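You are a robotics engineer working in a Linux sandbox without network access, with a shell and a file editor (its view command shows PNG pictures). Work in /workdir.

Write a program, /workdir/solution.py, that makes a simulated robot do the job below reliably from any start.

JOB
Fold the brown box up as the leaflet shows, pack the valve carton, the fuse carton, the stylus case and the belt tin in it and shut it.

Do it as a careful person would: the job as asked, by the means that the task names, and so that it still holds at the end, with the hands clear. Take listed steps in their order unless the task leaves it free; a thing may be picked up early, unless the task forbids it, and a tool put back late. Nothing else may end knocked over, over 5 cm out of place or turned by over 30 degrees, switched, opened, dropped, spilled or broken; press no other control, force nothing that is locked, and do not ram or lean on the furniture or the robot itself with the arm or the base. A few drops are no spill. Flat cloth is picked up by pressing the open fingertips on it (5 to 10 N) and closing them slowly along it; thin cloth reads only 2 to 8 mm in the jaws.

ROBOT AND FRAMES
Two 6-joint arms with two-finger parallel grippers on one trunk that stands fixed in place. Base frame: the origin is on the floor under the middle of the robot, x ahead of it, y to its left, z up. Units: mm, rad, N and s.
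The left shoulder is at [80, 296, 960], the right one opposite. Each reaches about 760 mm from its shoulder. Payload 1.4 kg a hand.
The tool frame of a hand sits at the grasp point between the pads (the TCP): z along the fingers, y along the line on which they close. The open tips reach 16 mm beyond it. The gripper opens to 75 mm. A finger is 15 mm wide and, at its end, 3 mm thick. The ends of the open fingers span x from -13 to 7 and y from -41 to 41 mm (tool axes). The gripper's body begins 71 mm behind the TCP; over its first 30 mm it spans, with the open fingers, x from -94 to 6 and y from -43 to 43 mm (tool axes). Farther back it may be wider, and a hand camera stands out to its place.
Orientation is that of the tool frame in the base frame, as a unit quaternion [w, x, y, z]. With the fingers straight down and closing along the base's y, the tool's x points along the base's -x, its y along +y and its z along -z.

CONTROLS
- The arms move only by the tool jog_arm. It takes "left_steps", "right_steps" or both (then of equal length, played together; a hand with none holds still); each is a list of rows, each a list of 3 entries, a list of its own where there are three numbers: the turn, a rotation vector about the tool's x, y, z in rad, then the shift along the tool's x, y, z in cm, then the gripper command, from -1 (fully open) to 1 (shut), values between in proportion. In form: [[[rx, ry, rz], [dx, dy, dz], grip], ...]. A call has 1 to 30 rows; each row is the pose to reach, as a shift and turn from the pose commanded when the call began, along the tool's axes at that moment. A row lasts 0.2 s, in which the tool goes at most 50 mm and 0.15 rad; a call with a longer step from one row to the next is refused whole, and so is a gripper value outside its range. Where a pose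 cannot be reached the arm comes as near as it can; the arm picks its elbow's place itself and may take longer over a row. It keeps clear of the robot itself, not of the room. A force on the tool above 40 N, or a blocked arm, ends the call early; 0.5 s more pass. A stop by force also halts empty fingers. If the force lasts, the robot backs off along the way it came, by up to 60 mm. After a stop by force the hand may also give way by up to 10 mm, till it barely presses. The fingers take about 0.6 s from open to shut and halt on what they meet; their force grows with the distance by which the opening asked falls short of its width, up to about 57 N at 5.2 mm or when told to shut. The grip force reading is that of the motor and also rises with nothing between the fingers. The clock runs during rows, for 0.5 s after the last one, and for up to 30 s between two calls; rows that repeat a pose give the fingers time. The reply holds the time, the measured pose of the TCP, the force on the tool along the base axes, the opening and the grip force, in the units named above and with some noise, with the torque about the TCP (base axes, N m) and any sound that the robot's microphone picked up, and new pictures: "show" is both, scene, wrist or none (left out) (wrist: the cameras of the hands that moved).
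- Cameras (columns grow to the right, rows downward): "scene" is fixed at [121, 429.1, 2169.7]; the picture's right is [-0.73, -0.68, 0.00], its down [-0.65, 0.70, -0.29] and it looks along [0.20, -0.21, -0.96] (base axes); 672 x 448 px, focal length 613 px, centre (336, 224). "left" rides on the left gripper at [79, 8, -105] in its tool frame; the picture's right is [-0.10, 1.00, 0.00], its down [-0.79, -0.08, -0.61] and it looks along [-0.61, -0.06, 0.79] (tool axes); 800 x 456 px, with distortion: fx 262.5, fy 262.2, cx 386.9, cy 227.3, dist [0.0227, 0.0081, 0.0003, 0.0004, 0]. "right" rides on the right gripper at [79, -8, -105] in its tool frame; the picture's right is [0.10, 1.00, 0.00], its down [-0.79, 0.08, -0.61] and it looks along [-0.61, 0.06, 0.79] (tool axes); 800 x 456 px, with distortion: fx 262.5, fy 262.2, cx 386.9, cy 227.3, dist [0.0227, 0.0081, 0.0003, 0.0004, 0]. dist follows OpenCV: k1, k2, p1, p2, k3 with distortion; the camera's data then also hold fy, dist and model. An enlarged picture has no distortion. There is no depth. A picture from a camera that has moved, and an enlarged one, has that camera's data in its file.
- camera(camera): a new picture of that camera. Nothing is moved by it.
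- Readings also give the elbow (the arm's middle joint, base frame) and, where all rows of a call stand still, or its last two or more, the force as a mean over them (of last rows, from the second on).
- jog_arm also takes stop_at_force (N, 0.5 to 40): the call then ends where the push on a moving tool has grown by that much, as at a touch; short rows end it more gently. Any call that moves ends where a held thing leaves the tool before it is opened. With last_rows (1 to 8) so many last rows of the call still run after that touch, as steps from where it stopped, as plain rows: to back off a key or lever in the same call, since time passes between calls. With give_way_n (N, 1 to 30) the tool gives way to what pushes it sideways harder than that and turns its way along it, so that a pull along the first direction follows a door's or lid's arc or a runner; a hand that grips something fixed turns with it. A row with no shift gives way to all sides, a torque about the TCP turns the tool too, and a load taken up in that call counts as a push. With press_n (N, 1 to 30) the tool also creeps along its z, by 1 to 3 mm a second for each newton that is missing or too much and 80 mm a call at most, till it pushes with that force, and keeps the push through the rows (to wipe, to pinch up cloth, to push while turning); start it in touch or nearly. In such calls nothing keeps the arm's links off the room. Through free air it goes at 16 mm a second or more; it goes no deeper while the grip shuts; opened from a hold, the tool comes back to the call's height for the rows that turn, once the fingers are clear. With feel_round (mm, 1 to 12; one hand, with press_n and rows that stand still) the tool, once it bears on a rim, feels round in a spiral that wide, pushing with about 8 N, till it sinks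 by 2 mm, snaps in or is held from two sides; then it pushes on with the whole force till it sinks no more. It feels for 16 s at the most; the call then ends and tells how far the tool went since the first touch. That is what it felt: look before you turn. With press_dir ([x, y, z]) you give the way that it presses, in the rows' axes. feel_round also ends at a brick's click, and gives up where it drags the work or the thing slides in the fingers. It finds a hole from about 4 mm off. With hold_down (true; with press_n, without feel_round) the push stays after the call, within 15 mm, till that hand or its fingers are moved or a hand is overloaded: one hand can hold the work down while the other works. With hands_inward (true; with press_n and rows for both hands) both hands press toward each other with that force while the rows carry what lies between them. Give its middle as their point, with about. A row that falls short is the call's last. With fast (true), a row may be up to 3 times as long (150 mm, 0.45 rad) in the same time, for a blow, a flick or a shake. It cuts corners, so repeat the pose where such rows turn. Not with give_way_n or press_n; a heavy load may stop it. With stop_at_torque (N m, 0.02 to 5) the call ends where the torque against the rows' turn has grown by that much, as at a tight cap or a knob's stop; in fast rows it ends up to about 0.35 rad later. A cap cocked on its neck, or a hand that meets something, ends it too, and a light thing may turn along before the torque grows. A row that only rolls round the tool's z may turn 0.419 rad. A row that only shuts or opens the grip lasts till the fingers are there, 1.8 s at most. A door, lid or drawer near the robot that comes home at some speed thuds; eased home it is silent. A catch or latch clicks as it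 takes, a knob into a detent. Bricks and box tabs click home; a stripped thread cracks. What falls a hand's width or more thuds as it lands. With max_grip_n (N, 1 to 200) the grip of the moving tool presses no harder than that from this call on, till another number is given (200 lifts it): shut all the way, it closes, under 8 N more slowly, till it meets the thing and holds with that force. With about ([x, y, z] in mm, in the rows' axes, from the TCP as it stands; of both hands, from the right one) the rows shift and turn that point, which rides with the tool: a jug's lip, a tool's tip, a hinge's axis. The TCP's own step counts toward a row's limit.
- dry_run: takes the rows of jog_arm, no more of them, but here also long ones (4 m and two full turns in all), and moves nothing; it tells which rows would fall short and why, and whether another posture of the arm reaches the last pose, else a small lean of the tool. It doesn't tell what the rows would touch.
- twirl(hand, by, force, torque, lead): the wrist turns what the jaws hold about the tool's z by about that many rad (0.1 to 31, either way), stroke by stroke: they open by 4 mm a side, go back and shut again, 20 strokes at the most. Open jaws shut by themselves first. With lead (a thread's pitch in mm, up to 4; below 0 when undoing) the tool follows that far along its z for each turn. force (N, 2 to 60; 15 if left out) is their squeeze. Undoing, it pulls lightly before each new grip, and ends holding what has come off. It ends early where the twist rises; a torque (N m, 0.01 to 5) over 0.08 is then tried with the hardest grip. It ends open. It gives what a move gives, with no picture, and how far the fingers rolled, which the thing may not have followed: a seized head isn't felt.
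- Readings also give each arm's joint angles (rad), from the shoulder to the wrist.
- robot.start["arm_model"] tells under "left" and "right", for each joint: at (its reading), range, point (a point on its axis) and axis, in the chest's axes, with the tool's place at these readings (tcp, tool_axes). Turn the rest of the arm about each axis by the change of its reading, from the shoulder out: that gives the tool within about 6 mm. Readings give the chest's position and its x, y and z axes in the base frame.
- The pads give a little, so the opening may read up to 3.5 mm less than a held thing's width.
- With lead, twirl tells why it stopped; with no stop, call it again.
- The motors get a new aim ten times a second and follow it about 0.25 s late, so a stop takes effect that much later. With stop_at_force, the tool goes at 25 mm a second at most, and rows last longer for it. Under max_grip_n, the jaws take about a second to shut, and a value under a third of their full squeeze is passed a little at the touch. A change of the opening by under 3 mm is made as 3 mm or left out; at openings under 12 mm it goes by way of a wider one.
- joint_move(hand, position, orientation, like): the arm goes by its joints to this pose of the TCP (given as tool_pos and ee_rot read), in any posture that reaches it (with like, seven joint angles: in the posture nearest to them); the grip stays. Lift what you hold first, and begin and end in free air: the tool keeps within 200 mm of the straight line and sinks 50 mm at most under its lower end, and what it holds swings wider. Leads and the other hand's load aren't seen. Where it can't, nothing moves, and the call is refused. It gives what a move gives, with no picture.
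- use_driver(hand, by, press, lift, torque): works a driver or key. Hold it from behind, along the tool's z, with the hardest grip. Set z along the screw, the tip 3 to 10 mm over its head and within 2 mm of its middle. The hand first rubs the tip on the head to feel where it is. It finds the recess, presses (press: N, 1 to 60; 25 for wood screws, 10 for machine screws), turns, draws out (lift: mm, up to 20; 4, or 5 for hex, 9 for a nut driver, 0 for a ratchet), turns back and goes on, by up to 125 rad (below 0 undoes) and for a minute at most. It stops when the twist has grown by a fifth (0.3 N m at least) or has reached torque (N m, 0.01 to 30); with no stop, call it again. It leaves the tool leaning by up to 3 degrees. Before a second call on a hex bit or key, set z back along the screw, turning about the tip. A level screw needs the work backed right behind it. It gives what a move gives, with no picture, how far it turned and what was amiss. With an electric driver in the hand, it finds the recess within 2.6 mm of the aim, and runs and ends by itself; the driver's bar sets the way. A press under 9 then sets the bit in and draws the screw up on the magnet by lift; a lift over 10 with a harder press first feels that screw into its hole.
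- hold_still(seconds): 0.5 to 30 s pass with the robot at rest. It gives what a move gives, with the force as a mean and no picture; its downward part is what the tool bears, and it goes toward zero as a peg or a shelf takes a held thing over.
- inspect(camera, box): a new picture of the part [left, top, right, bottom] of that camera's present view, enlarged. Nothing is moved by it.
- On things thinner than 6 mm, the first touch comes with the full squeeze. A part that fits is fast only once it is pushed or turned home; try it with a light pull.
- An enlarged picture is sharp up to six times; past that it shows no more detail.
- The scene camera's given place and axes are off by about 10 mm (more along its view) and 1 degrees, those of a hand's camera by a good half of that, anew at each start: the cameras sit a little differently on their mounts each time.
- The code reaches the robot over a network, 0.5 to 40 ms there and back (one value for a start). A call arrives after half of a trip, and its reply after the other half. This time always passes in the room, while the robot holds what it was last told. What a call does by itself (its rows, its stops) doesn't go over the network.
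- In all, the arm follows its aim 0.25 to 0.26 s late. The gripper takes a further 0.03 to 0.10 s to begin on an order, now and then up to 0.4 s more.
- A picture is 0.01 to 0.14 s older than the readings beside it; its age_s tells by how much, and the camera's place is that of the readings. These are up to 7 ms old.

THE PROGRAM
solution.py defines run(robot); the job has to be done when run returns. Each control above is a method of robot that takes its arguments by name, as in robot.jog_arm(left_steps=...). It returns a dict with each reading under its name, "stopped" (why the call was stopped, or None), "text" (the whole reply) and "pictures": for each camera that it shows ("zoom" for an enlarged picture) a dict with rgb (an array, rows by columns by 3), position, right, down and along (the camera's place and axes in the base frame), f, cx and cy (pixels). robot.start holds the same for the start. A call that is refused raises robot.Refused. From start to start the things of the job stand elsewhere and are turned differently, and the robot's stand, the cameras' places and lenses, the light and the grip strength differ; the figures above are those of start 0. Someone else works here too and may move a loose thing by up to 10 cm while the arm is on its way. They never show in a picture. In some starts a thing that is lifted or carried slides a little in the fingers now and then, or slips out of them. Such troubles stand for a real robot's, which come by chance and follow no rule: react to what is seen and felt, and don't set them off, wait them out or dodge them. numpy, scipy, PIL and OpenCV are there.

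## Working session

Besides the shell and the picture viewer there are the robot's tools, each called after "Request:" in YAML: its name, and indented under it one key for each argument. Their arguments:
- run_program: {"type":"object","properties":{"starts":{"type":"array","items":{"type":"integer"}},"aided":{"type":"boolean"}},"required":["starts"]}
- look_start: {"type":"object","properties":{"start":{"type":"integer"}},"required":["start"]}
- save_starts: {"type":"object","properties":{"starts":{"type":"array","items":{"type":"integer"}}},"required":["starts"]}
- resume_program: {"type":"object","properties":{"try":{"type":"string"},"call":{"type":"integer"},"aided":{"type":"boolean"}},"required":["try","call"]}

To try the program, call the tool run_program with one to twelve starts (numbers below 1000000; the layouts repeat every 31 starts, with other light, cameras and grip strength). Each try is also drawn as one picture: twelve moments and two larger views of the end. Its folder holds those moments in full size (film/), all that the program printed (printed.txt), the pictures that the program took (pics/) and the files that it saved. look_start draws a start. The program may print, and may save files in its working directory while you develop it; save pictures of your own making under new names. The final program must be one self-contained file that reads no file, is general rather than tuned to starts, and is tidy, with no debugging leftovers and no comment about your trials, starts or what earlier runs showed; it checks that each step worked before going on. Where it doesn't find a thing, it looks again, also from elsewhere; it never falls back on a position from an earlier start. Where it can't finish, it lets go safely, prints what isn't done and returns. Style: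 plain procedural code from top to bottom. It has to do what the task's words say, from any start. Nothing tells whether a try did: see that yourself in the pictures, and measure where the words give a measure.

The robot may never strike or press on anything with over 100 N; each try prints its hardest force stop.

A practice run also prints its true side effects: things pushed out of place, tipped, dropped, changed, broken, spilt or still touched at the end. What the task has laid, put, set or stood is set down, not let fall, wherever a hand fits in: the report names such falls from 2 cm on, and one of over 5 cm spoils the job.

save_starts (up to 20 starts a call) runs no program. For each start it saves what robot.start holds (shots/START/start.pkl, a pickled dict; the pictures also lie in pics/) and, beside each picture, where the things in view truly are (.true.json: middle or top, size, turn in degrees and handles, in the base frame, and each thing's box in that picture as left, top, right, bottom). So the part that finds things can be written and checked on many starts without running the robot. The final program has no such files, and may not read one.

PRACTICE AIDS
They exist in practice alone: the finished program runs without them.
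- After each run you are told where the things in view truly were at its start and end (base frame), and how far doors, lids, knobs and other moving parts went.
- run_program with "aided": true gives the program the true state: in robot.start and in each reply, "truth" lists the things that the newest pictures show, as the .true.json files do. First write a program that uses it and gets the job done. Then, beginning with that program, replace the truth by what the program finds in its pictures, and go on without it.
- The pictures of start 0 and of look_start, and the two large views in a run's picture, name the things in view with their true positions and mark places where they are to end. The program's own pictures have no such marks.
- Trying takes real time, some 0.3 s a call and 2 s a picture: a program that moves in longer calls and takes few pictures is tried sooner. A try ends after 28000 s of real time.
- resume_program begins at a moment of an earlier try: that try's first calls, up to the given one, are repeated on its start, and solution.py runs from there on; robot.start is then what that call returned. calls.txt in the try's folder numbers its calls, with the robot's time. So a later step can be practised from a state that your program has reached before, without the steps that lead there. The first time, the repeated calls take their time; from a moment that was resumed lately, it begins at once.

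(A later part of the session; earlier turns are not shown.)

```bash
cd /workdir && cat src/e_plan.py src/i_shut.py
```

```text
# ---------------------------------------------------------------- keeping track of the box, and placing it for a step

PLACES = np.mgrid[250:581:12, -20:421:12, -80:61:7].reshape(3, -1).T.astype(float)
BALANCE = [(-22, 25), (22, 25), (-22, 85), (22, 85)]
AMPLE = 26.0


def box_corners():
    frames = panel_frames(S.angles)
    return np.vstack([moved(frame, np.c_[panel.outline, np.full(len(panel.outline), HALF_CARD)])
                      for frame, panel in zip(frames, PANELS.values())])


def clear_height():
    return max(95, box_corners()[:, 2].max() + 45)


def match_box(view, given, doubtful, reach, swing, step):
    """The fit of the box to a view, after a search for its pose and for the angles of the doubtful panels."""
    box, angles = search_pose(view, S.box, given, reach, swing, step), dict(given)
    slack = {name: 10 if name in doubtful else 4 for name in angles if name in doubtful or angles[name] > 3}
    box = fit_box(view, box, angles, {}, [10, 10, 3, 0.5, 0.5, 3], (8, 5)).box
    for name, (low, high) in doubtful.items():
        angles[name] = search_angle(view, box, angles, name, low, high)
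    fit = fit_box(view, box, angles, slack, [10, 10, 3, 0.5, 0.5, 3], (7, 5, 4, 3, 3))
    fit.angles = {name: fit.angles[name] if fit.doubt.get(name, 9) < 3 else given[name] for name in given}
    fit.unsure = {name: span for name, span in doubtful.items() if fit.doubt[name] >= 3}
    return fit


def see_box(view, guesses):
    """The best fit of the box to a view, whose pose and angles are then taken on; None if none is good."""
    for search in ((16, 4, 4), (130, 40, 8)):
        fits = [match_box(view, {**S.angles, **angles}, ranges, *search) for angles, ranges in guesses]
        fit = max(fits, key=lambda fit: fit.match * fit.support ** 0.15)
        if fit.match > 0.5 and fit.support > (20 if fit.match > 0.75 else 35) and fit.place_doubt < 1.8:
            S.box, S.angles = on_table(*planar(fit.box)), fit.angles
            return fit
    return None


def look(focus=(0, 20), doubtful=None, guesses=None):
    """Finds the box's pose and its panels' angles anew, with the left hand's camera.

    doubtful gives a range for each angle that may have changed much. guesses, where the box may be in one of several
    states, gives for each its angles and its doubtful ones.
    """
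    guesses, placed = guesses or [({}, doubtful or {})], False
    park('right')
    for roll, extra in ((0, 0), (65, 20), (-65, 20), (0, 90), (40, 100)):
        T = viewpoint('left', moved(S.box, [*focus, 0]), roll, height=max(160, clear_height() + 10) + extra)
        if T is None:
            continue
        travel('left', T, OPEN, frame=WORLD)
        fit = see_box(view_of(snapshot('left')), guesses)
        if fit:
            guesses, placed = [({}, fit.unsure)], True
            if not fit.unsure:
                return
    if not placed:
        raise Setback('the box was not made out')


def room_round(T, gap, held=None):
    """How far a hand at T, in the box frame, keeps from the edges of all panels but a held one and what that carries."""
    frames = panel_frames(S.angles)[EDGES.panel]
    points = moved(inverse(T), np.einsum('nij,nj->ni', frames[:, :3, :3], EDGES.point) + frames[:, :3, 3])
    points = points[~CARRIES[NAMES.index(held)][EDGES.panel]] if held else points
    return min((points @ planes[:, :3].T + planes[:, 3]).max(1).min() for planes in (ConvexHull(part).equations for part in hand_parts(gap)))


def clearance(points):
    """How far points keep from the board, the things on it, the leaflet, and the robot's stand and shoulders."""
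    cells, (x, y, height) = map_cell(points), np.moveaxis(points - TABLE * Z, -1, 0)
    board = lookup(S.from_board, cells)
    return np.min([np.maximum(board - 3, 3 * (height - 13)), np.maximum(board + 22, 3 * (height - 32)),
                   lookup(S.from_leaflet, cells) - 12, np.maximum(x - 172, height - 140),
                   np.hypot(x - 60, abs(y) - 300) - 95], 0).min(-1)


def placed_at(boxes, points):
    return np.asarray(points, float) @ np.swapaxes(boxes[:, :3, :3], 1, 2) + boxes[:, None, :3, 3]


def footing(boxes, rests):
    """How far within the table's edges these points of the box are."""
    points = placed_at(boxes, [(x, y, 0) for x, y in rests])
    return np.minimum(points[..., 0] - S.near_edge, S.left_edge - points[..., 1]).min(-1) - 6


def leeway(boxes, hand, point):
    """The margin that a waypoint has at each of these poses of the box, of reach and of clearance, in mm."""
    T = boxes @ point.pose
    corners = np.vstack(hand_parts(point.gap or 0)[:3] + [CAMERA])
    return np.minimum(200 * (joints_for(hand, T)[1] - 0.02), clearance(placed_at(T, corners)))


def plan(left=(), right=(), rests=(), worth=0, **choices):
    """What a step asks of the box's place: the hands' waypoints, and the points that must lie on the table."""
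    return SimpleNamespace(ways=[('left', point) for point in left] + [('right', point) for point in right],
                           rests=BALANCE + list(rests), worth=worth, **choices)


def margins(places, wish):
    boxes = on_table(*places.T)
    margin = np.minimum(footing(boxes, wish.rests), AMPLE)
    alive = np.flatnonzero(margin > -15)
    margin[alive] = np.minimum(margin[alive], clearance(placed_at(boxes[alive], box_corners())) + 4)
    for hand, point in wish.ways:
        alive = alive[margin[alive] > -15]
        margin[alive] = np.minimum(margin[alive], leeway(boxes[alive], hand, point))
    return margin


def best_place(wishes, turnable):
    """The wish and the place for the box that leave the widest margin for the shortest way."""
    here = planar(S.box)
    far, twist = np.hypot(*(PLACES - here)[:, :2].T), abs(PLACES[:, 2] - here[2])
    keep = turnable | (twist < 3.6 + 0.08 * far)
    places, cost = PLACES[keep], (far / 30 + twist / 10 + abs(PLACES[:, 2] + 10) / 8)[keep]
    corners = box_corners()
    tightest = min(3, clearance(placed_at(S.box[None], corners))[0] - 1)
    best = (-np.inf, None, None, None)
    for wish in wishes:
        if wish.worth + AMPLE > best[0]:
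            margin = margins(places, wish)
            score = np.where(margin > -15, margin - cost + wish.worth, -np.inf)
            for index in np.argsort(-score)[:200]:
                on_the_way = on_table(*(here + np.outer([0.2, 0.4, 0.6, 0.8], places[index] - here)).T)
                if score[index] > best[0] and clearance(placed_at(on_the_way, corners)).min() > tightest:
                    best = (score[index], wish, places[index], margin[index])
    return best[1:]


def stations_to(place, share, stride):
    """The box's poses on that share of the way to a place."""
    here = planar(S.box)
    goal = here + share * (place - here)
    count = 1 + int(max(np.hypot(*(goal - here)[:2]) / stride, abs(goal - here)[2] / (stride / 4.5)))
    return on_table(*np.linspace(here, goal, count + 1).T)


def slide_to(place, T, share):
    """With the left hand holding the box at T, takes the box that share of the way to a place."""
    stations = stations_to(place, share, 18)
    move('left', [way(box @ T) for box in [*stations, stations[-1]]], frame=WORLD)
    S.box = stations[-1]


def drag_to(place, T, share):
    """With the left hand's fingertips pressed on the flat box at T, drags it that share of the way to a place."""
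    stations = inverse(S.box) @ stations_to(place, share, 30)
    travel('left', backed_out(T, 42), OPEN)
    move('left', [way(raised(T, 6), stride=10), way(T, rows=2), way(T, force=-8 * Z, rows=4)])
    follow('left', [(way(box @ T, force=-8 * Z), unit(stations[-1][:3, 3])) for box in stations[1:]], 4, 10)
    move('left', [way(stations[-1] @ T, rows=4), way(raised(stations[-1] @ T, 30))])
    S.box = S.box @ stations[-1]


def reachable_share(hand, place, points):
    """How much of the way to a place the hand can follow the box, and its least margin on that stretch."""
    here, shares = planar(S.box), np.linspace(0, 1, 11)
    boxes = on_table(*(here + np.outer(shares, place - here)).T)
    margin = np.minimum.accumulate(np.min([leeway(boxes, hand, point) for point in points], 0))
    return (shares[margin > 0][-1], margin[margin > 0][-1]) if margin[0] > 0 else (0, 0)


def side_grip(name, angle, y=0, camera_side=90, slant=0):
    """A side between the fingers, when it stands at this angle."""
    side = PANELS[name]
    return turn(side.axis, angle - 90, side.crease) @ slanted(hand_pose([side.crease[0], y, 23], camera_side), slant)


def take_hold(hand, T, gap, least, most, what):
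    travel(hand, backed_out(T, 42), gap)
    move(hand, [way(T, stride=12), way(T)])
    clamp(hand, least, most, what)
    if squeeze(hand) < 20:
        set_jaws(hand, opening(hand) + 10, 2)
        clamp(hand, least, most, what)


def leave_hold(hand, gap, length=45):
    let_go(hand, gap)
    move(hand, [way(backed_out(aim(hand), length), stride=15)])


def move_box(place):
    """Takes the box to a place or toward it: by a side that is up, or else by pressing on its floor."""
    park('right')
    sides = [name for name in ('left side', 'right side') if S.angles[name] > 55]
    grips = [(side_grip(name, S.angles[name], y, side, slant), 32, name) for slant in (0, 20, -15) for name in sides
             for side, y in ((90, -15), (270, 0))]
    if not S.packed:
        grips += [(hand_pose([0, 10, 2.8], 180, lean, 180) @ turn(Z, roll), OPEN, None) for lean in (0, 15, 30) for roll in (0, 90)]
    best = (0, -np.inf)
    for rank, (T, gap, side) in enumerate(grips):
        if min(room_round(backed_out(T, back), gap, side) for back in (0, 42)) > 4:
            share, margin = reachable_share('left', place, [way(T, gap), way(backed_out(T, 45), gap)])
            best = max(best, (share * (1 if side else 0.6), min(margin, AMPLE) - rank, share, T, side), key=lambda option: option[:2])
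    if best[0] == 0:
        raise Setback('the box is out of reach')
    share, T, side = best[2:]
    if side:
        take_hold('left', T, 32, 1, 5, side)
        slide_to(place, T, share)
        leave_hold('left', 30)
    else:
        drag_to(place, T, share)


def arrange(wishes, focus=(0, 20), held=None):
    """Gets the box to a place where one of the wishes can be met, and gives that wish; held is a waypoint that holds it."""
    enough = 14
    for _ in range(4):
        here = [margins(planar(S.box)[None], wish)[0] for wish in wishes]
        chosen = max(range(len(wishes)), key=lambda k: here[k] + wishes[k].worth * (here[k] > 4) - 99 * (here[k] <= 4))
        if here[chosen] + wishes[chosen].worth >= enough:
            return wishes[chosen]
        wish, place, margin = best_place(wishes, held is not None or S.angles['left side'] > 55)
        if wish is None or margin + wish.worth < here[chosen] + wishes[chosen].worth + 5:
            break
        if here[chosen] > 0 and (abs(place - planar(S.box)) < [8, 8, 3]).all():
            break
        enough = min(8, margin / 2) + wish.worth
        if held:
            slide_to(place, held.pose, reachable_share('left', place, [held])[0])
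        else:
            move_box(place)
            look(focus=focus)
    if here[chosen] < -6:
        raise Setback('there is no room for the next step')
    return wishes[chosen]




# ---------------------------------------------------------------- shutting the lid

LID_X = -10


def rearward(angle):
    return np.array([0, cos(angle), sin(angle)])


def on_lid(wall, lid, reach):
    """The point of the lid's outer face that lies reach from its crease."""
    return [LID_X, 69, HALF_CARD] + 48 * rearward(wall) + reach * rearward(wall + lid) - HALF_CARD * rearward(wall + lid + 90)


def behind_lid(wall, lid, reach, force=ZERO, gap=0, **pace):
    """The left hand's front finger behind the lid."""
    total = wall + lid
    tip = on_lid(wall, lid, reach) if total > 65 else on_lid(wall, lid, 129) - (129 - reach) * rearward(65)
    return fingertip(tip + 2.3 * cos(np.clip(total - 65, 0, 90)) * Y, -1, 35, gap, np.interp(total, [50, 120], [27, 14]), force, **pace)


def astride_lid(lid, down, forward, **pace):
    """The left hand's front finger pressing the lid down, and its rear one holding the back wall up."""
    tip = on_lid(90, lid, 50)
    _, back, up = np.array([LID_X, 71.5, 38]) - tip
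    point = fingertip(tip, -1, atan2(-up, back), np.hypot(back, up), 14, [0, -forward, -down], **pace)
    point.at = point.at * (down - forward) / (down + forward + 1e-6)
    return point


def shoehorn(y, z, push=0, down=0, **pace):
    """The right hand's shut fingers, whose rear face bears on the edge of the lid's flap."""
    return fingertip([LID_X, y, z], 1, -24, 0, 0, [0, push, -down], **pace)


def at_flap_edge(angle, push, **pace):
    _, y, z = on_lid(90, 64, 129) + 39.6 * rearward(154 + angle)
    return shoehorn(y - 2, max(57, z - 14), push, 0.22 * push, **pace)


def look_at_lid():
    upright = dict.fromkeys(('left back ear', 'right back ear'), 88)
    shut = {'back wall': 88, 'lid': 91, 'lid flap': 90, 'left lid wing': 90, 'right lid wing': 90, **upright}
    ajar = [({'back wall': wall, 'lid': lid, 'lid flap': 62}, {'lid': (lid - 20, lid + 20), 'lid flap': (30, 90)})
            for wall, lid in ((33, 20), (50, 35), (55, 55), (70, 55), (85, 62))]
    look(guesses=[(shut, {})] + ajar)


def lid_is_shut():
    return S.angles['back wall'] > 80 and S.angles['back wall'] + S.angles['lid'] > 173


def shut_lid():
    """The left hand brings the lid over and presses it down while the right one guides its flap in behind the front wall."""
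    if lid_is_shut():
        return True
    wall, lid = S.angles['back wall'], S.angles['lid']
    reach = np.interp(wall + lid, [50, 120], [105, 76])
    first = shift(22 * rearward(max(wall + lid, 90) - 90)) @ behind_lid(wall, lid, reach).pose
    arrange([plan([way(first, 0), way(backed_out(first, 50), 0), behind_lid(62, 24, 90), behind_lid(90, 30, 76), astride_lid(58, 0, 0), astride_lid(86, 0, 0)],
                  [on_wall_top(LID_X), way(raised(on_wall_top(LID_X).pose, 25), 0), shoehorn(-118, 75), shoehorn(-48, 38), shoehorn(-80, 100)],
                  [(LID_X, -69), (LID_X, 69)])])
    travel('left', backed_out(first, 50), 0)
    move('left', [way(first, stride=15)])
    T = on_wall_top(LID_X).pose
    travel('right', raised(T, 25), 0, 100)
    move('right', [way(raised(T, 8), rows=2), way(T, rows=3), on_wall_top(LID_X, 4, rows=2), on_wall_top(LID_X, 15, rows=5)])
    half = max(30, min(lid, 55))
    move('left', [behind_lid(a, b, far, force * rearward(max(a + b, 65) + 100))
                  for a, b, far, force in ramp(14, (wall, 90), (lid, half), (reach, 76), (1.5, 2.6))])
    move('left', [behind_lid(90, b, far, force * rearward(way_), gap)
                  for b, far, force, way_, gap in ramp(10, (half, 58), (76, 50), (2.6, 4.2), (190 + half, 268), (0, 60))]
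         + [astride_lid(58, 4.2, 0, rows=3)])
    move('right', [way(T, rows=4), way(raised(T, 7), rows=2), way(shift([0, -55, 14]) @ T, stride=15),
                   way(shift([0, -30, 0]) @ at_flap_edge(46, 0).pose, rows=2), way(shift([0, -16, 0]) @ at_flap_edge(46, 0).pose, rows=2)])
    tuck = list(zip(range(46, 95, 8), (1, 2, 3, 3.8, 4.4, 4.8, 5.2)))
    play([astride_lid(60, 4.2, 0.7 * push, rows=2) for _, push in tuck], [at_flap_edge(angle, push, rows=2) for angle, push in tuck])
    play([astride_lid(64, 5.5, 4, rows=4), astride_lid(70, 9, 4, rows=4)], [shoehorn(-49, 56, 5.5, rows=4), shoehorn(-48, 39, 5.5, rows=4)])
    play([astride_lid(76, 15, 3, rows=4), astride_lid(82, 19, 1, rows=4)], [shoehorn(-50, 39, 4, rows=4), shoehorn(-53, 42, 1, rows=4)])
    play([astride_lid(86, 16, 0, rows=4), astride_lid(90, 12, 3, rows=4)], [shoehorn(-62, 58, rows=4), shoehorn(-80, 100, rows=4)])
    move('left', [way(aim('left'), rows=5), way(raised(aim('left'), 90), stride=10)])
    look_at_lid()
    return lid_is_shut()
```

```bash
cd /workdir && cat src/g_things.py src/h_pack.py; cat dev/hooks.py; cat dev/mkres.py; cat dev/st.sh dev/sm.sh
```

```text
# ---------------------------------------------------------------- finding the things to be packed

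BOARD, FLOOR = 10.0, 2.8


def rising(value, low, high):
    return np.clip((value - low) / (high - low), 0, 1)


def blueness(r, g, b):
    return rising((b - np.maximum(r, g)) / b, 0.08, 0.22)


def greenness(r, g, b):
    return rising((g - np.maximum(r, b)) / g, 0.06, 0.2)


def redness(r, g, b):
    return rising((r - 3 * g + 2 * b) / r, 0.1, 0.35) * rising(1 - b / r, 0.1, 0.25)


def yellowness(r, g, b):
    """Told against the wood and the card round it, since bright light makes these yellowish too."""
    yellow = g / r - 0.3 * b / g
    ground = np.clip(np.median(np.r_[yellow[(b < 0.87 * g) & (g < r)], 0.6]), 0.56, 0.72)
    return rising(yellow - ground, 0.06, 0.13) * rising(b / g, 0.98, 0.92) * rising(g / r, 1.28, 1.18)


def thing(length, width, height, hue, spot=None, labelled=False):
    """spot is where it goes in the box, with its length along the box's y; a labelled thing has a white end."""
    return SimpleNamespace(length=length, width=width, height=height, hue=hue, spot=spot, labelled=labelled, round=length == width)


THINGS = {'valve carton': thing(68, 24, 24, blueness, (-54, 0), True),
          'fuse carton': thing(68, 24, 24, greenness, (54, 0), True),
          'stylus case': thing(42, 30, 20, redness, (0, -24)),
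          'belt tin': thing(47, 47, 19, yellowness, (0, 32))}


def from_above(view, middle, height, reach, cell):
    """The level plane at that height round middle as the view shows it: colours against the mat's, and where it shows."""
    x, y = np.mgrid[-reach:reach + 1:cell, -reach:reach + 1:cell]
    cells = np.dstack([x + middle[0], y + middle[1], 0.0 * x + TABLE + height])
    pixels = project(view, moved(inverse(view.pose), cells)).astype('f4')
    colours = (cv2.remap(cv2.GaussianBlur(view.rgb, (0, 0), 0.6), pixels, None, cv2.INTER_LINEAR) + 6) / S.grey[view.hand]
    steep = unit(view.pose[:3, 3] - cells)[..., 2] > 0.45
    return cells, colours.astype('f4'), (lookup(view.room, pixels) > 3) & steep


def outside_of(item, x, y):
    """How far points, given along and across a thing, lie outside its outline."""
    if item.round:
        return np.hypot(x, y) - item.length / 2 + 0.5
    return np.maximum(abs(x) - item.length / 2, abs(y) - item.width / 2)


def outlines(item, yaw, eye):
    """How far the cells round a thing's top lie outside that top, and outside all of it as seen from eye."""
    x, y = np.mgrid[-60:61, -60:61].astype('f4')
    levels = [(x + (x - eye[0]) * depth / eye[2], y + (y - eye[1]) * depth / eye[2]) for depth in np.linspace(0, item.height, 5)]
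    outside = np.array([outside_of(item, u * cos(yaw) + v * sin(yaw), v * cos(yaw) - u * sin(yaw)) for u, v in levels])
    return outside[0], outside.min(0)


def pattern(off_top, off_thing):
    """Weights for a thing's top and against what lies round it."""
    rim, core, ring = (off_top > -4) & (off_top < 0), off_top <= -4, (off_thing > 0.5) & (off_thing < 7)
    return (0.6 * rim / rim.sum() + 0.4 * core / core.sum() - 1.6 * ring / ring.sum()).astype('f4')


def level_under(view, place):
    """How high what a thing stands on is: the box's floor, the board, or the table; None where too little shows."""
    if (abs(moved(inverse(S.box), [*place[:2], TABLE])[:2]) < [95, 68]).all():
        return FLOOR
    cells, colours, shows = from_above(view, place, BOARD, 60, 3)
    r, g, b = colours[shows & (np.linalg.norm(cells - place, axis=2) > 44)].T
    if len(r) < 650:
        return None
    return BOARD if np.mean(r > 1.25 * b) > 0.3 else 0.0


def match_thing(view, item, place, level):
    """How well a thing near place matches the view at best, and the pose of its underside then.

    A match counts less on the green mat, which holds other work in like colours, and where a label is lacking.
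    """
    cells, colours, shows = from_above(view, place, level + item.height, 88, 1)
    (r, g, b), palest = colours.transpose(2, 0, 1), colours.min(2)
    white = rising(palest / np.median(palest[shows]), 1.25, 1.5) * rising(palest / colours.max(2), 0.62, 0.75)
    likeness = np.where(shows, np.maximum(item.hue(r, g, b), white), 0.3).astype('f4')
    score, middle, yaw = -np.inf, place, 0
    for turns in ([0], [0]) if item.round else (range(0, 180, 10), range(-8, 9, 2)):
        score, eye = -np.inf, view.pose[:3, 3] - [*middle[:2], cells[0, 0, 2]]
        for tried in yaw + np.array(turns):
            scores = cv2.matchTemplate(likeness, pattern(*outlines(item, tried, eye)), cv2.TM_CCORR)
            if scores.max() > score:
                score, yaw, (row, column) = scores.max(), tried, np.unravel_index(scores.argmax(), scores.shape)
        middle = cells[row + 60, column + 60]
    (off_top, off_thing), window = outlines(item, yaw, eye), np.s_[row:row + 121, column:column + 121]
    on_green = np.where(shows, g > 1.1 * np.maximum(r, b), 0.3)[window][abs(off_thing - 10) < 8].mean()
    unlabelled = item.labelled and (white * shows)[window][off_top < 0].mean() < 0.1
    return score - 0.35 * max(rising(on_green, 0.12, 0.3), unlabelled), raised(on_table(*middle[:2], yaw), level)


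def sightings(view, item, middle, reach):
    """Each place round middle where the thing seems to be, as how well it matches and the pose of its underside."""
    cells, colours, shows = from_above(view, middle, BOARD + item.height, reach, 2)
    hue, found = (item.hue(*colours.transpose(2, 0, 1)) * shows).astype('f4'), []
    stands_out = cv2.GaussianBlur(hue, (0, 0), 5) - cv2.GaussianBlur(hue, (0, 0), 20)
    while stands_out.max() > 0.22 and len(found) < 5:
        place = cells[np.unravel_index(stands_out.argmax(), hue.shape)]
        stands_out[np.linalg.norm(cells - place, axis=2) < 40] = 0
        level = level_under(view, place)
        if level is None:
            continue
        score, T = match_thing(view, item, place, level)
        if not item.round and score < match_thing(view, thing(39, 39, 30, item.hue), place, level)[0]:
            score = 0
        found.append((score, T))
    return found


# ---------------------------------------------------------------- packing

GRIP_HEIGHT, HOVER = 12.0, 55.0
LOOKOUTS = [((450, -180), 0, 240), ((520, -130), 50, 170), ((380, -150), -50, 170), ((540, -280), -40, 170),
            ((360, -290), 40, 170), ((420, 20), 0, 230)]


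def spot_thing(view, name, middle, reach):
    """Notes where the thing lies, if the view shows it."""
    score, T = max(sightings(view, THINGS[name], middle, reach), key=lambda sighting: sighting[0], default=(0, None))
    if score > 0.5:
        S.places[name] = T
    return score > 0.5


def search_for(name):
    """Looks for a thing round where it was last seen, and then over the board and the box from several places."""
    near = [(S.places.pop(name)[:2, 3], 0, 170)] if name in S.places else []
    for middle, roll, height in near + LOOKOUTS + [(S.box[:2, 3], 0, 200)]:
        T = viewpoint('right', np.r_[middle, TABLE], roll, height=max(height, clear_height()))
        if T is not None:
            travel('right', T, OPEN, frame=WORLD)
            view = view_of(snapshot('right'))
            for other in THINGS:
                if other not in S.places and other not in S.packed:
                    spot_thing(view, other, middle, 280)
            if name in S.places:
                return
    raise Setback(f'the {name} was not found')


def grip_margin(name, T, gap):
    """The margin, of reach and of room, that the open hand has when it comes down to T."""
    corners = moved(T, np.vstack(hand_parts(gap)[:3] + [CAMERA]))
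    margins_ = [200 * (joints_for('right', raised(T, height))[1] - 0.02) for height in (0, HOVER)]
    margins_.append(min(lookup(S.from_leaflet, map_cell(corners)).min() - 12, AMPLE))
    low = moved(T, [(x, sign * (gap / 2 + 5), -12) for x in (-18, -6, 6) for sign in (-1, 1)])
    for other, place in [*S.places.items(), *((other, S.box @ T) for other, T in S.packed.items())]:
        if other != name:
            margins_.append(4 * outside_of(THINGS[other], *moved(inverse(place), low)[:, :2].T).min())
    if min(margins_) > -10:
        margins_.append(4 * room_round(inverse(S.box) @ T, gap))
    return min(margins_)


def gripping(place, camera_side, lean, slant):
    """The hand with its pads on the middle of a thing that stands at place."""
    T = hand_pose(place + Z * (GRIP_HEIGHT + 0.25 * abs(lean)), camera_side, lean, camera_side + 90)
    return slanted(T, slant) @ shift([0, 0, 5 / cos(slant)])


def choose_grip(name, gap, liked):
    """The best pose for the hand across the thing, given in the thing's frame, and its slant."""
    item, best = THINGS[name], (-np.inf,)
    leans = [lean for lean in (0, -10, 10, -20, 20) if item.width / 2 * sin(abs(lean)) + 0.25 * abs(lean) < item.height - 12]
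    for lean, slant in ((lean, slant) for lean in leans for slant in (0, 14, 28, 38, 48, -12)):
        cost = 0.8 * abs(lean) + 0.25 * abs(slant - liked) + 8 * (abs(slant - liked) > 15)
        for side in range(0, 360, 30 if item.round else 180):
            if best[0] < AMPLE - cost:
                T = gripping(ZERO, side, lean, slant)
                margin = grip_margin(name, S.places[name] @ T, gap)
                best = max(best, (margin - cost - 50 * (margin < 1), margin, slant, T), key=lambda option: option[0])
    if best[1] < -5:
        raise Setback(f'the {name} lies where the hand cannot take it')
    return best[3], best[2]


def pick_up(name, liked):
    """Hovers over the thing until a picture shows it right under the hand, and takes it; gives the hand's slant."""
    item = THINGS[name]
    gap = item.width + 22
    for _ in range(5):
        if name not in S.places:
            search_for(name)
        before, (grip, slant) = S.places[name], choose_grip(name, gap, liked)
        travel('right', raised(before @ grip, HOVER), OPEN, 85, WORLD)
        if not spot_thing(view_of(snapshot('right')), name, before[:2, 3], 130):
            search_for(name)
            continue
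        x, y, yaw = planar(inverse(before) @ S.places[name])
        yaw = 0 if item.round else (yaw + 90) % 180 - 90
        if np.hypot(x, y) < 14 and abs(yaw) < 15:
            T = raised(before @ shift([x, y, 0]) @ turn(Z, yaw) @ grip, S.places[name][2, 3] - before[2, 3])
            move('right', [way(raised(T, 35), gap, rows=3), way(raised(T, 24), rows=2), way(T, stride=8), way(T)], frame=WORLD)
            S.carrying = T
            clamp('right', item.width - 5, item.width + 4, name)
            return slant
    raise Setback(f'the {name} was not where it had been seen')


def carry_to(goal, height):
    """Takes what the right hand holds to above goal: low, and at that height only near the box's walls."""
    def lifted(T):
        apart = (abs(moved(inverse(S.box), T[:3, 3])[:2]) - [97, 69]).max()
        return eased('right', raised(T, TABLE + np.interp(apart, [50, 90], [height, height - 18]) - T[2, 3]))

    first, last = (joints_for('right', lifted(T))[0] for T in (S.aim['right'].pose, goal))
    count = int(abs(last - first).max() / 0.09) + 1
    path = [lifted(tips_at('right', first + (last - first) * k / count)) for k in range(count + 1)]
    move('right', [way(path[0], stride=12)] + [way(T, stride=22) for T in path[1:]] + [way(path[-1])], frame=WORLD)


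def set_down(T):
    """Lowers what the right hand holds until it bears on what is under it, and lets go of it."""
    move('right', [way(raised(T, 14), stride=12), way(raised(T, -3), stride=4), way(raised(T, -3))], frame=WORLD)
    S.carrying = None
    let_go('right', opening('right') + 14)
    move('right', [way(raised(T, 22), stride=10), way(eased('right', raised(T, HOVER + 8)), stride=15)], frame=WORLD)


def placing(name, slant):
    """The hand over a thing's spot, its camera toward the front, slanted no more than the front wall allows."""
    x, y = THINGS[name].spot
    return gripping(np.array([x, y, FLOOR]), 270, 0, min(slant, 40 + y / 2))


def pack(name):
    """Puts one thing in its spot in the box, and makes sure by a picture that it lies there."""
    wanted = [other for other in THINGS if other not in S.packed]
    wish = arrange([plan(right=[way(raised(placing(other, slant), up), 40) for other in wanted for up in (0, 55)],
                         rests=[(x, y) for x in (-54, 54) for y in (-30, 30)], worth=worth, slant=slant)
                    for slant, worth in ((14, 0), (28, -5), (38, -12))])
    park('left')
    item, slant = THINGS[name], pick_up(name, wish.slant)
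    T = placing(name, wish.slant)
    for _ in range(3):
        goal = S.box @ T
        carry_to(goal, 70 + item.length / 2 * abs(sin(slant - wish.slant)))
        if not see_box(view_of(snapshot('right')), [({}, {})]):
            raise Setback('the box was not made out from above it')
        if np.linalg.norm((S.box @ T - goal)[:3, 3]) < 12:
            break
    move('right', [way(raised(T, aim('right')[2, 3] - T[2, 3]), rows=2)])
    set_down(S.box @ T)
    set_jaws('right', OPEN, 2)
    S.places[name] = raised(S.box @ shift([*item.spot, 0]) @ turn(Z, 90), FLOOR)
    if not spot_thing(view_of(snapshot('right')), name, S.places[name][:2, 3], 130):
        search_for(name)
    x, y, yaw = planar(inverse(S.box) @ S.places[name])
    if np.hypot(x - item.spot[0], y - item.spot[1]) < 12 and (item.round or abs(cos(yaw)) < 0.4):
        S.packed[name] = inverse(S.box) @ S.places.pop(name)
    return name in S.packed
# ======== development only
import pickle, time, traceback, sys, zlib, base64
np.set_printoptions(precision=0, suppress=True, linewidth=200)
D = SimpleNamespace(calls=0, truth={}, seen={}, t0=time.time(), step=-1, first=0, last=99, states={}, log=open('log.txt', 'w'), views=[], rows=0, tries=6)
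SHORT = dict(zip(NAMES[1:], 'FW WT IW BW LID FL LS LB LF LW RS RB RF RW'.split()))
_ask, _run, _attempt, _look, _arrange, _calibrate, _table_picture, _match_box = ask, run, attempt, look, arrange, calibrate, table_picture, match_box
D.spots, D.pics = [], {}
def keep(view):
    if D.calls not in D.pics: D.pics[D.calls] = (cv2.imencode('.jpg', view.rgb.astype('u1')[..., ::-1], [1, 96])[1], view.hand, view.focal, view.centre, view.dist)
def log(*a): _print(*a, file=D.log, flush=True)
def nums(v): return '[' + ' '.join(f'{x:.0f}' for x in v) + ']'
def ask(control, **k):
    D.calls += 1
    r = _ask(control, **k); s = ''
    for t in r.get('truth', []):
        D.truth[t['name']] = t; n = t['name'][10:]
        if n in SHORT and abs(t['now'] - D.seen.get(n, 0)) > 1.5: D.seen[n] = t['now']; s += f" {SHORT[n]}{t['now']:.0f}"
        if n not in SHORT and 'centre' in t and t['name'] != 'brown box inside':
            c = np.r_[t['centre'], t.get('yaw', 0), t.get('tilt', 0)]
            if abs(c - D.seen.get(t['name'], c if t['name'] != 'brown box' else 0)).max() > 1.5: s += f" {t['name'].split()[0]}{nums(c)}"; D.seen[t['name']] = c
            D.seen.setdefault(t['name'], c)
    names = [f for f in (sys._getframe(i).f_code.co_name for i in range(1, 8) if i < len(traceback.extract_stack())) if f not in ('ask', 'send', 'play', 'move', 'attempt', 'run', '<module>', '<listcomp>')]
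    R = getattr(S, 'box', WORLD)[:3, :3].T
    for h in HANDS:
        if h + '_steps' in k: s = f" {h[0].upper()} d{nums(R @ (true_pose(h) - S.aim[h].pose)[:3, 3])} F{nums(R @ r[h + '_contact_force'])} g{opening(h)}/{squeeze(h):.0f}" + s
    if r.get('heard'): s += f" HEARD {r['heard']}"
    if r.get('stopped'): s += f" STOP {r['stopped'][:80]}"
    log(f"#{D.calls} {'<'.join(names[:2])}{s}")
    return r
def match_box(view, angles, doubtful, *a):
    fit = _match_box(view, angles, doubtful, *a)
    log(f'   fit match {fit.match:.2f} support {fit.support} doubt {fit.place_doubt:.1f}', {SHORT[n]: (round(fit.angles[n]), round(float(fit.doubt[n]), 1)) for n in doubtful})
    keep(view); D.views.append((D.calls, view.pose, S.box, dict(angles), doubtful, {h: (true_pose(h), opening(h)) for h in HANDS}, dict(D.truth)))
    return fit
def look(*a, **k):
    _look(*a, **k); b = D.truth.get('brown box'); s = ''
    if b:
        s = 'err ' + nums(planar(S.box) - planar(on_table(*b['centre'][:2], b['yaw']) @ shift([0, 1.9, 0])))
        s += ''.join(f" {SHORT[n]}{S.angles[n]:.0f}/{D.seen[n]:.0f}" for n in D.seen if n in SHORT and abs(S.angles[n] - D.seen[n]) > 3)
    log('   LOOK', nums(planar(S.box)), s); D.states[f'c{D.calls}'] = state()
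_after = look_after_setback
def look_after_setback(*a):
    _after(*a); D.left -= 1
    if D.left <= 0: raise RuntimeError('dev: enough tries')
_print = print
def print(*a): log('   !!', *a); _print(*a)
def arrange(w, *a, **k):
    c = _arrange(w, *a, **k); log('   PLAN', nums(planar(S.box)), f'margin {margins(planar(S.box)[None], c)[0]:.0f} worth {c.worth}', getattr(getattr(c, 'flap', 0), 'camera_side', '')); return c
def state(): return zlib.compress(pickle.dumps(({k: v for k, v in vars(S).items() if k != 'robot' and k != 'reading'}, D.calls, D.seen, {k: v for k, v in S.reading.items() if k not in ('pictures', 'truth')})))
def attempt(what, *a):
    D.step += 1
    if not D.first <= D.step <= D.last: return True
    D.states[D.step] = state(); log(f'== {D.step} {what}'); c = D.calls
    D.left = D.tries; D.name = a[0].__name__
    ok = _attempt(what, *a); D.states[D.step + 1] = state(); D.summary.append(f'{D.step}:{D.calls - c}' + ('' if ok else ' FAILED')); return ok
_spot_thing, _choose_grip = spot_thing, choose_grip
def spot_thing(view, name, *a):
    D.spots.append((D.calls, name, a, view.pose, S.box, S.grey, {h: (true_pose(h), opening(h)) for h in HANDS}, dict(D.truth))); keep(view)
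    F = sightings(view, THINGS[name], *a); ok = _spot_thing(view, name, *a); t = D.truth.get(name); s = ''
    if ok and t: p = planar(S.places[name]); s = 'err ' + nums([*(p[:2] - t['centre'][:2]), S.places[name][2, 3] + THINGS[name].height / 2 - t['centre'][2], (p[2] - t.get('yaw', 0) + 90) % 180 - 90])
    log('   SPOT', name, [round(float(f[0]), 2) for f in F], nums(planar(S.places[name])) if ok else 'none', s); return ok
def choose_grip(name, gap, liked):
    T, slant = _choose_grip(name, gap, liked); log(f'   GRIP slant {slant} z {nums(100 * T[:3, 2])} margin {grip_margin(name, S.places[name] @ T, gap):.0f}'); return T, slant
def calibrate(shots, tips):
    D.cost = _calibrate(shots, tips); return D.cost
def table_picture(shots):
    c = _table_picture(shots); log('   CAL', len(shots), f'cost {D.cost:.0f}', *[S.errors[h].round(1).tolist() for h in HANDS]); np.save('map.npy', c.astype('f2')); return c
def run(robot):
    D.summary = []
    try: _run(robot)
    except Exception: print(traceback.format_exc()[-900:] if 'dev: enough' not in traceback.format_exc()[-30:] else 'enough tries')
    pickle.dump((D.states, D.views, D.spots, D.pics), open('states.pkl', 'wb'))
    print(' '.join(D.summary), f'real {time.time()-D.t0:.0f}s cpu {time.process_time():.0f}s')
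"""mkres.py RUN FIRST[:CALL] [LAST] [TRIES] [files]: solution.py that goes on from step FIRST of that run (or from the look at CALL)"""
import sys,pickle,zlib,base64,glob,os
run=glob.glob(f'/workdir/runs/{sys.argv[1]}*')[0];first,_,call=sys.argv[2].partition(':');first=int(first);last=int(sys.argv[3]) if len(sys.argv)>3 else 99
tries=int(sys.argv[4]) if len(sys.argv)>4 else 6
blob=pickle.load(open(run+'/states.pkl','rb'))[0]['c'+call if call else first]
open('/workdir/dev/resume.py','w').write(f'''
_begin = begin
def begin(robot):
    st, D.calls, D.seen, S.reading = pickle.loads(zlib.decompress(base64.b64decode({base64.b64encode(blob)!r})))
    vars(S).update(st); S.robot = robot; D.first, D.last, D.tries = {first}, {last}, {tries}
    S.packed = dict(vars(S).get('packed', {{}})); vars(S).setdefault('places', {{}}); vars(S).setdefault('grey', {{h: np.array([157., 149, 129]) for h in HANDS}})
''')
os.system('/workdir/mk2.sh dev/hooks.py '+' '.join(sys.argv[5:])+' dev/resume.py');print('resume',os.path.basename(run),'call',pickle.loads(zlib.decompress(blob))[1])
#!/bin/bash
# st.sh RUNDIR-prefix from-step [to-step]: compact log
f=$(ls -d /workdir/runs/$1*| head -1)/log.txt
awk -v a=$2 -v b=${3:-$2} '/^==/{n=$2+0} n>=a&&n<=b' $f | grep -v "travel<look [^A-Z]*[LR] d[^]]*] F[^]]*] g[0-9./]*$\|travel<park\|snapshot<[a-z_]*$\|get_clear" | sed 's/<[a-z_]* / /; s/ F\[[^]]*\]//g; s/-0\([] ]\)/0\1/g; s/\(g[0-9]*\)\.[0-9]\/[01]\( \|$\)/\1 /g' | cut -c1-130
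#!/bin/bash
# sm.sh RUNDIR-prefix [from step] [to step]: only plans, looks, troubles
f=$(ls -d /workdir/runs/$1*| head -1)/log.txt
awk -v a=${2:-0} -v b=${3:-99} '/^==/{n=$2+0} n>=a&&n<=b' $f | grep -v "^#.*[^D] *$\|fit match" | grep "==\|PLAN\|LOOK\|!!\|SPOT\|GRIP\|HEARD\|STOP" | cut -c1-150
```

```bash
cd /workdir && cat src/d_survey.py; sed -n 1,110p src/a_kin.py
```

```text
# ---------------------------------------------------------------- calibration and the map of the table

USUAL_ERRORS = np.array([0.5] * 3 + [2.5] * 3 + [15] * 3 + [5, 5, 8] + [0.5] * 3)
FLAT = {name: 0.0 for name in NAMES[1:]}
MAT_RIM = 28.0
MAP_CELL = 4.0
MAP_X, MAP_Y = np.meshgrid(np.arange(100, 900, MAP_CELL), np.arange(-600, 800, MAP_CELL), indexing='ij')


def small_motion(values):
    return pose(spin(np.radians(values[3:])), values[:3])


def snapshot(hand):
    """A picture, with the readings of both arms and the camera's nominal seat on the hand."""
    picture = ask('camera', camera=hand)['pictures'][hand]
    axes = Rotation.from_matrix(np.array([picture['right'], picture['down'], picture['along']]).T).as_matrix()
    return SimpleNamespace(hand=hand, picture=picture, joints={name: read_joints(name) for name in HANDS},
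                           gaps={name: opening(name) for name in HANDS},
                           seat=inverse(read_pose(hand)) @ pose(axes, picture['position']))


def camera_pose(shot, errors):
    return tips_at(shot.hand, shot.joints[shot.hand], errors) @ shot.seat @ small_motion(errors[9:])


def view_of(shot):
    hands = {name: (tips_at(name, shot.joints[name]), shot.gaps[name]) for name in HANDS}
    return make_view(shot.picture, shot.hand, camera_pose(shot, S.errors[shot.hand]), hands)


def fingertip_corners(shot, mount):
    corners = [(6, sign * (shot.gaps[shot.hand] / 2 + 1.1), 0) for sign in (-1, 1)]
    return moved(inverse(shot.seat @ small_motion(mount)), corners)


def find_fingertips(shots, view):
    """The pixels of the two open fingertips, which stay dark while the scene behind them changes."""
    bright = np.percentile([shot.picture['rgb'].max(2) for shot in shots], 70, axis=0).astype('f4')
    tips = []
    for column, row in np.rint(project(view, fingertip_corners(shots[0], np.zeros(6)))).astype(int):
        patch = cv2.resize(bright[row - 30:row + 45, column - 30:column + 31], None, fx=4, fy=4, interpolation=cv2.INTER_CUBIC)
        dark = patch < (np.percentile(patch[-60:], 12) + np.median(patch[:60])) / 2
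        labels = cv2.connectedComponents(dark.astype('u1'))[1]
        rows, columns = np.nonzero(labels == np.bincount(labels[-8:][dark[-8:]], minlength=1).argmax())
        top = rows < rows.min() + 10
        tips.append((np.array([columns[top].mean(), rows[top].mean()]) + 0.5) / 4 + [column - 30.5, row - 30.5])
    return np.array(tips)


def solve_calibration(shots, fingertips, moved_at):
    """The errors of arms and cameras, and the blank's pose (anew from shot moved_at on), that suit the shots."""
    def misfit(values):
        arms = dict(zip(HANDS, values[:30].reshape(2, 15)))
        errors = [values[:30] / np.tile(USUAL_ERRORS, 2), (values[30:33] - values[33:]) / 100]
        for hand, q in S.first_joints.items():
            errors.append((tips_at(hand, q, arms[hand]) - as_read(hand, q))[:3, 3] / 5)
        for index, shot in enumerate(shots):
            blank = on_table(*(values[30:33] if index < moved_at else values[33:]))
            error = inverse(camera_pose(shot, arms[shot.hand]) @ shot.seen) @ blank
            error = shot.weights @ np.r_[error[:3, 3], np.degrees(spin_of(error[:3, :3]))]
            errors.append(error / (1 + error @ error / 100) ** 0.4)
        for hand, (shot, view, pixels) in fingertips.items():
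            errors.append((project(view, fingertip_corners(shot, arms[hand][9:])) - pixels).ravel())
        return np.concatenate(errors)

    start = [S.errors[hand] for hand in HANDS] + [planar(S.box)] * 2
    return least_squares(misfit, np.concatenate(start), loss='soft_l1', f_scale=3, max_nfev=12, ftol=1e-3)


def calibrate(shots, fingertips):
    best = solve_calibration(shots, fingertips, 0)
    if best.cost > 4 * len(shots) + 30:
        other = min((solve_calibration(shots, fingertips, k) for k in range(1, len(shots))), key=lambda fit: fit.cost, default=best)
        best = other if other.cost < best.cost - 20 else best
    for hand, values in zip(HANDS, best.x[:30].reshape(2, 15)):
        S.errors[hand] = values
        S.aim[hand] = way(tips_at(hand, S.joints[hand]), S.aim[hand].gap)
    S.box = on_table(*best.x[33:])
    return best.cost


def sight_blank(hand, searches):
    """A shot in which the flat blank was found, with its pose in the camera and how sure that is; or None."""
    shot = snapshot(hand)
    view = view_of(shot)
    for reach, swing, step in searches:
        guess = search_pose(view, S.box, FLAT, reach, swing, step)
        fit = fit_box(view, guess, FLAT, {}, [30, 30, 30, 5, 5, 8], (24, 24, 16, 12, 8, 5, 4, 3, 3)[0 if step > 5 else 3:])
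        if fit.match > 0.6 and fit.support > 80:
            _, points, axes = linkage(hand, shot.joints[hand])
            play_of_joints = np.c_[np.cross(axes, fit.box[:3, 3] - points) @ fit.box[:3, :3], np.degrees(axes @ fit.box[:3, :3])]
            spread = 0.0025 ** 2 * play_of_joints.T @ play_of_joints + np.linalg.inv(fit.known) + np.diag([0.2] * 3 + [0.003] * 3)
            shot.seen, shot.weights = inverse(view.pose) @ fit.box, np.linalg.cholesky(np.linalg.inv(spread)).T
            S.box = on_table(*planar(fit.box))
            return shot
    return None


def viewpoint(hand, target, roll=0, lean=0, sideways=0, height=180):
    """A reachable pose from which the hand's camera sees the target in the free part of its picture."""
    azimuth = outward(hand, target)
    for extra in (0, -8, 8, -16, 16, -24, -32, -40):
        T = turn(heading(azimuth), sideways) @ hand_pose(ZERO, azimuth + 180 + roll, lean + extra, azimuth)
        eye, ray = moved(T, [79, 0, -121]), T[:3, :3] @ [-sin(20), 0, cos(20)]
        T = shift(target - eye + ray * (TABLE + height + eye[2] - target[2]) / ray[2]) @ T
        ahead = moved(T, np.vstack(hand_parts(OPEN)))[:, 0]
        T = shift(X * max(190 - ahead.min(), min(0, S.farthest - ahead.max()))) @ T
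        if joints_for(hand, T)[1] > 0.1:
            return T
    return None


def find_blank():
    """The first sight of the blank, from high up and from several places if need be."""
    for y, roll in ((170, 0), (260, 45), (60, -45), (330, 0), (0, 0)):
        S.box = on_table(450, y, 0)
        travel('left', viewpoint('left', S.box[:3, 3], roll, height=270), OPEN, 220, WORLD)
        shot = sight_blank('left', [(200, 65, 10)])
        if shot:
            return shot
    raise Setback('the flat box was not found')


def take_calibration_shots(hand, shots, fingertips, postures):
    for roll, lean, sideways, height in postures:
        own = [shot for shot in shots if shot.hand == hand]
        T = viewpoint(hand, moved(S.box, [0, 10 + 40 * SIDE[hand], 0]), roll, lean, sideways, height)
        if T is not None:
            travel(hand, T, OPEN, 130, WORLD)
            shot = sight_blank(hand, [(80, 10, 8) if len(own) < 2 else (24, 4, 4), (140, 40, 10)])
            if shot:
                shots.append(shot)
                calibrate(shots, fingertips)
    own = [shot for shot in shots if shot.hand == hand]
    if len(own) < 4:
        raise Setback(f'the {hand} camera saw the flat box too seldom')
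    fingertips[hand] = (own[0], view_of(own[0]), find_fingertips(own, view_of(own[0])))
    calibrate(shots, fingertips)


def table_picture(shots):
    """The table from above, put together from the shots, in colours against that of the mat, which is noted."""
    layers, greys = [], {hand: [] for hand in HANDS}
    for shot in shots:
        view = view_of(shot)
        cells = np.dstack([MAP_X, MAP_Y, MAP_X * 0 + TABLE])
        pixels = project(view, moved(inverse(view.pose), cells))
        blank = np.zeros(MAP_X.shape, 'u1')
        for panel in PANELS.values():
            corners = moved(view.pose @ shot.seen, np.c_[panel.outline, np.zeros(len(panel.outline))])
            cv2.fillPoly(blank, [np.rint(map_cell(corners)).astype('i4')], 1)
        apart = cv2.distanceTransform(1 - blank, cv2.DIST_L2, 3) * MAP_CELL
        steep = np.linalg.norm(cells - view.pose[:3, 3], axis=2) < 2.6 * (view.pose[2, 3] - TABLE)
        shows = (lookup(view.room, pixels) > 8) & steep
        colour = lookup(cv2.GaussianBlur(view.rgb, (0, 0), 1), pixels) + 3
        round_blank = colour[shows & (apart > 8) & (apart < 40)]
        brown = round_blank[:, 0] / round_blank[:, 2]
        greys[shot.hand].append(np.median(round_blank[brown <= np.median(brown)], 0))
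        colour = colour / greys[shot.hand][-1]
        colour[apart < 9] = 1
        layers.append(np.ma.array(colour, mask=np.repeat(~shows[..., None], 3, 2)))
    S.grey = {hand: np.median(greys[hand], 0) for hand in HANDS}
    return np.ma.median(np.ma.array(layers), 0).filled(np.nan)


def map_cell(points):
    return np.stack([points[..., 1] - MAP_Y[0, 0], points[..., 0] - MAP_X[0, 0]], -1) / MAP_CELL


def border_of_mat(brown, places, low, high):
    """Between low and high, the place at which the wooden rim gives way to the mat; a row of brown to each place."""
    step = np.nanmean(np.nan_to_num(np.roll(brown, 2, 0) + np.roll(brown, 4, 0) - np.roll(brown, -2, 0) - np.roll(brown, -4, 0)), 1)
    sharp = np.nan_to_num(np.roll(brown, 1, 0) - np.roll(brown, -1, 0)).mean(1)
    return places[np.argmax((step + sharp) * (places > low) * (places < high))]


def foot_of_leaflet(colour):
    """The middle and the azimuth of the line along which the leaflet stands on the mat."""
    light = np.nan_to_num(np.clip(colour[..., 2], 1, 1.6), nan=1)
    x, y = np.mgrid[520:860:4, -100:480:20].reshape(2, -1, 1)
    along, best = np.linspace(-200, 200, 30), (-np.inf,)
    for yaw in range(-24, 25, 2):
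        line = np.dstack([x - along * sin(yaw), y + along * cos(yaw)])
        step = sum(np.sign(k) * lookup(light, map_cell(line + [k, 0])) for k in (-12, -5, 5, 12)).mean(1)
        best = max(best, (step.max(), x[step.argmax(), 0], y[step.argmax(), 0], yaw))
    return best[1:]


def distance_from(mask):
    """How far each cell of the map lies outside the mask; below 0 inside it."""
    outside, inside = (cv2.distanceTransform(cells.astype('u1'), cv2.DIST_L2, 5) for cells in (~mask, mask))
    return (outside - inside - 0.5 * np.sign(outside - inside)) * MAP_CELL


def map_table(colour):
    """Finds the table's near and left edge, and how far each place is from the board and from the leaflet."""
    x, y, _ = planar(S.box)
    brown = np.clip(np.log(colour[..., 0] / colour[..., 2]) / 0.5, 0, 1)
    near = border_of_mat(brown[:, abs(MAP_Y[0] - y - 60) < 260], MAP_X[:, 0], 180, x - 60)
    left = -border_of_mat(brown[(MAP_X[:, 0] > near) & (MAP_X[:, 0] < near + 340), ::-1].T, -MAP_Y[0, ::-1], -760, -y - 200)
    S.near_edge, S.left_edge = near - MAT_RIM, left + MAT_RIM
    foot_x, foot_y, yaw = foot_of_leaflet(colour)
    behind = (MAP_X - foot_x) * cos(yaw) + (MAP_Y - foot_y) * sin(yaw)
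    S.from_leaflet = distance_from((behind > 0) & (abs(MAP_Y - foot_y) < 240))
    S.farthest = foot_x - 215 * abs(sin(yaw)) - 20
    wood = (np.nan_to_num(brown, nan=1) > 0.55) | (np.nanmax(abs(np.log(np.nan_to_num(colour, nan=1))), 2) > 0.7)
    wood &= (MAP_X > near + 6) & (MAP_Y < y - 100) & (behind < -10)
    wood = cv2.morphologyEx(wood.astype('u1'), cv2.MORPH_OPEN, np.ones((4, 4), 'u1'))
    board = np.maximum.accumulate(wood[:, ::-1], 1)[:, ::-1] > 0
    first = np.searchsorted(MAP_X[:, 0], near + 12)
    board[first - 12:first] = board[first]
    S.from_board = distance_from(board)


def survey():
    for hand in HANDS:
        anchor(hand, rest_pose(hand))
    shots, fingertips = [find_blank()], {}
    calibrate(shots, fingertips)
    S.farthest = moved(S.box, EDGES.point)[:, 0].max()
    take_calibration_shots('left', shots, fingertips, [(-80, -10, 0, 230), (80, -10, 0, 230), (95, 0, -25, 130),
                                                       (20, -35, 0, 130), (-95, 0, 25, 130), (0, 22, 0, 130),
                                                       (-30, -15, -35, 120), (30, -15, 35, 120)])
    park('left')
    take_calibration_shots('right', shots, fingertips, [(0, 0, 0, 250), (-75, -20, 0, 220), (75, -20, 0, 220),
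                                                        (90, -45, 0, 120), (0, -10, 0, 130), (-30, -25, 30, 130),
                                                        (40, -25, -30, 130)])
    park('right')
    map_table(table_picture(shots))
    return True


"""Folds a flat mailer box, packs four things in it and shuts it.

Lengths are in mm, forces in N, and angles in degrees except for the arms' joints. The pose of a hand is that of the
middle between its fingertips. The box frame lies on the table under the middle of the box's floor, with +y toward the
lid and +x toward the side called right.
"""
import re
from types import SimpleNamespace

import cv2
import numpy as np
from scipy.optimize import least_squares
from scipy.spatial import ConvexHull
from scipy.spatial.transform import Rotation

S = SimpleNamespace()
X, Y, Z = np.eye(3)
ZERO = np.zeros(3)
TABLE = 740.0


class Setback(Exception):
    """A step did not go as meant; the caller lets go, looks again and tries anew."""


# ---------------------------------------------------------------- geometry

def sin(angle):
    return np.sin(np.radians(angle))


def cos(angle):
    return np.cos(np.radians(angle))


def atan2(y, x):
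    return np.degrees(np.arctan2(y, x))


def unit(vector):
    return vector / np.maximum(np.linalg.norm(vector, axis=-1, keepdims=True), 1e-9)


def heading(azimuth):
    return np.array([cos(azimuth), sin(azimuth), 0.0])


def pose(rotation, place=ZERO):
    T = np.eye(4)
    T[:3, :3], T[:3, 3] = rotation, place
    return T


def shift(vector):
    return pose(np.eye(3), vector)


def raised(T, height):
    return shift(Z * height) @ T


def spin(vector):
    return cv2.Rodrigues(np.asarray(vector, float))[0]


def spin_of(rotation):
    return Rotation.from_matrix(rotation).as_rotvec()


def turn(axis, angle, point=ZERO):
    """The motion that turns by angle about the axis through point."""
    R = spin(np.asarray(axis, float) * np.radians(angle))
    return pose(R, point - R @ point)


def inverse(T):
    return pose(T[:3, :3].T, -T[:3, :3].T @ T[:3, 3])


def moved(T, points):
    return np.asarray(points, float) @ T[:3, :3].T + T[:3, 3]


def between(A, B, share):
    R = A[:3, :3] @ spin(share * spin_of(A[:3, :3].T @ B[:3, :3]))
    return pose(R, A[:3, 3] + share * (B[:3, 3] - A[:3, 3]))


def steps_needed(A, B, length, angle=0.12):
    far = np.linalg.norm(B[:3, 3] - A[:3, 3]) / length
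    round_ = np.linalg.norm(spin_of(A[:3, :3].T @ B[:3, :3])) / angle
    return max(1, int(np.ceil(max(far, round_))))


def ramp(count, *ranges):
    """count even steps through each (first, last) pair, without the first values."""
    return list(zip(*[np.linspace(a, b, count + 1)[1:] for a, b in ranges]))


def on_table(x, y, yaw):
    """The pose, or the array of poses, of something that lies flat on the table."""
    T = np.zeros(np.shape(x) + (4, 4))
    T[..., 0, 0] = T[..., 1, 1] = cos(yaw)
    T[..., 1, 0], T[..., 0, 1] = sin(yaw), -sin(yaw)
    T[..., 0, 3], T[..., 1, 3], T[..., 2, 3] = x, y, TABLE
    T[..., 2, 2] = T[..., 3, 3] = 1
    return T


def planar(T):
```

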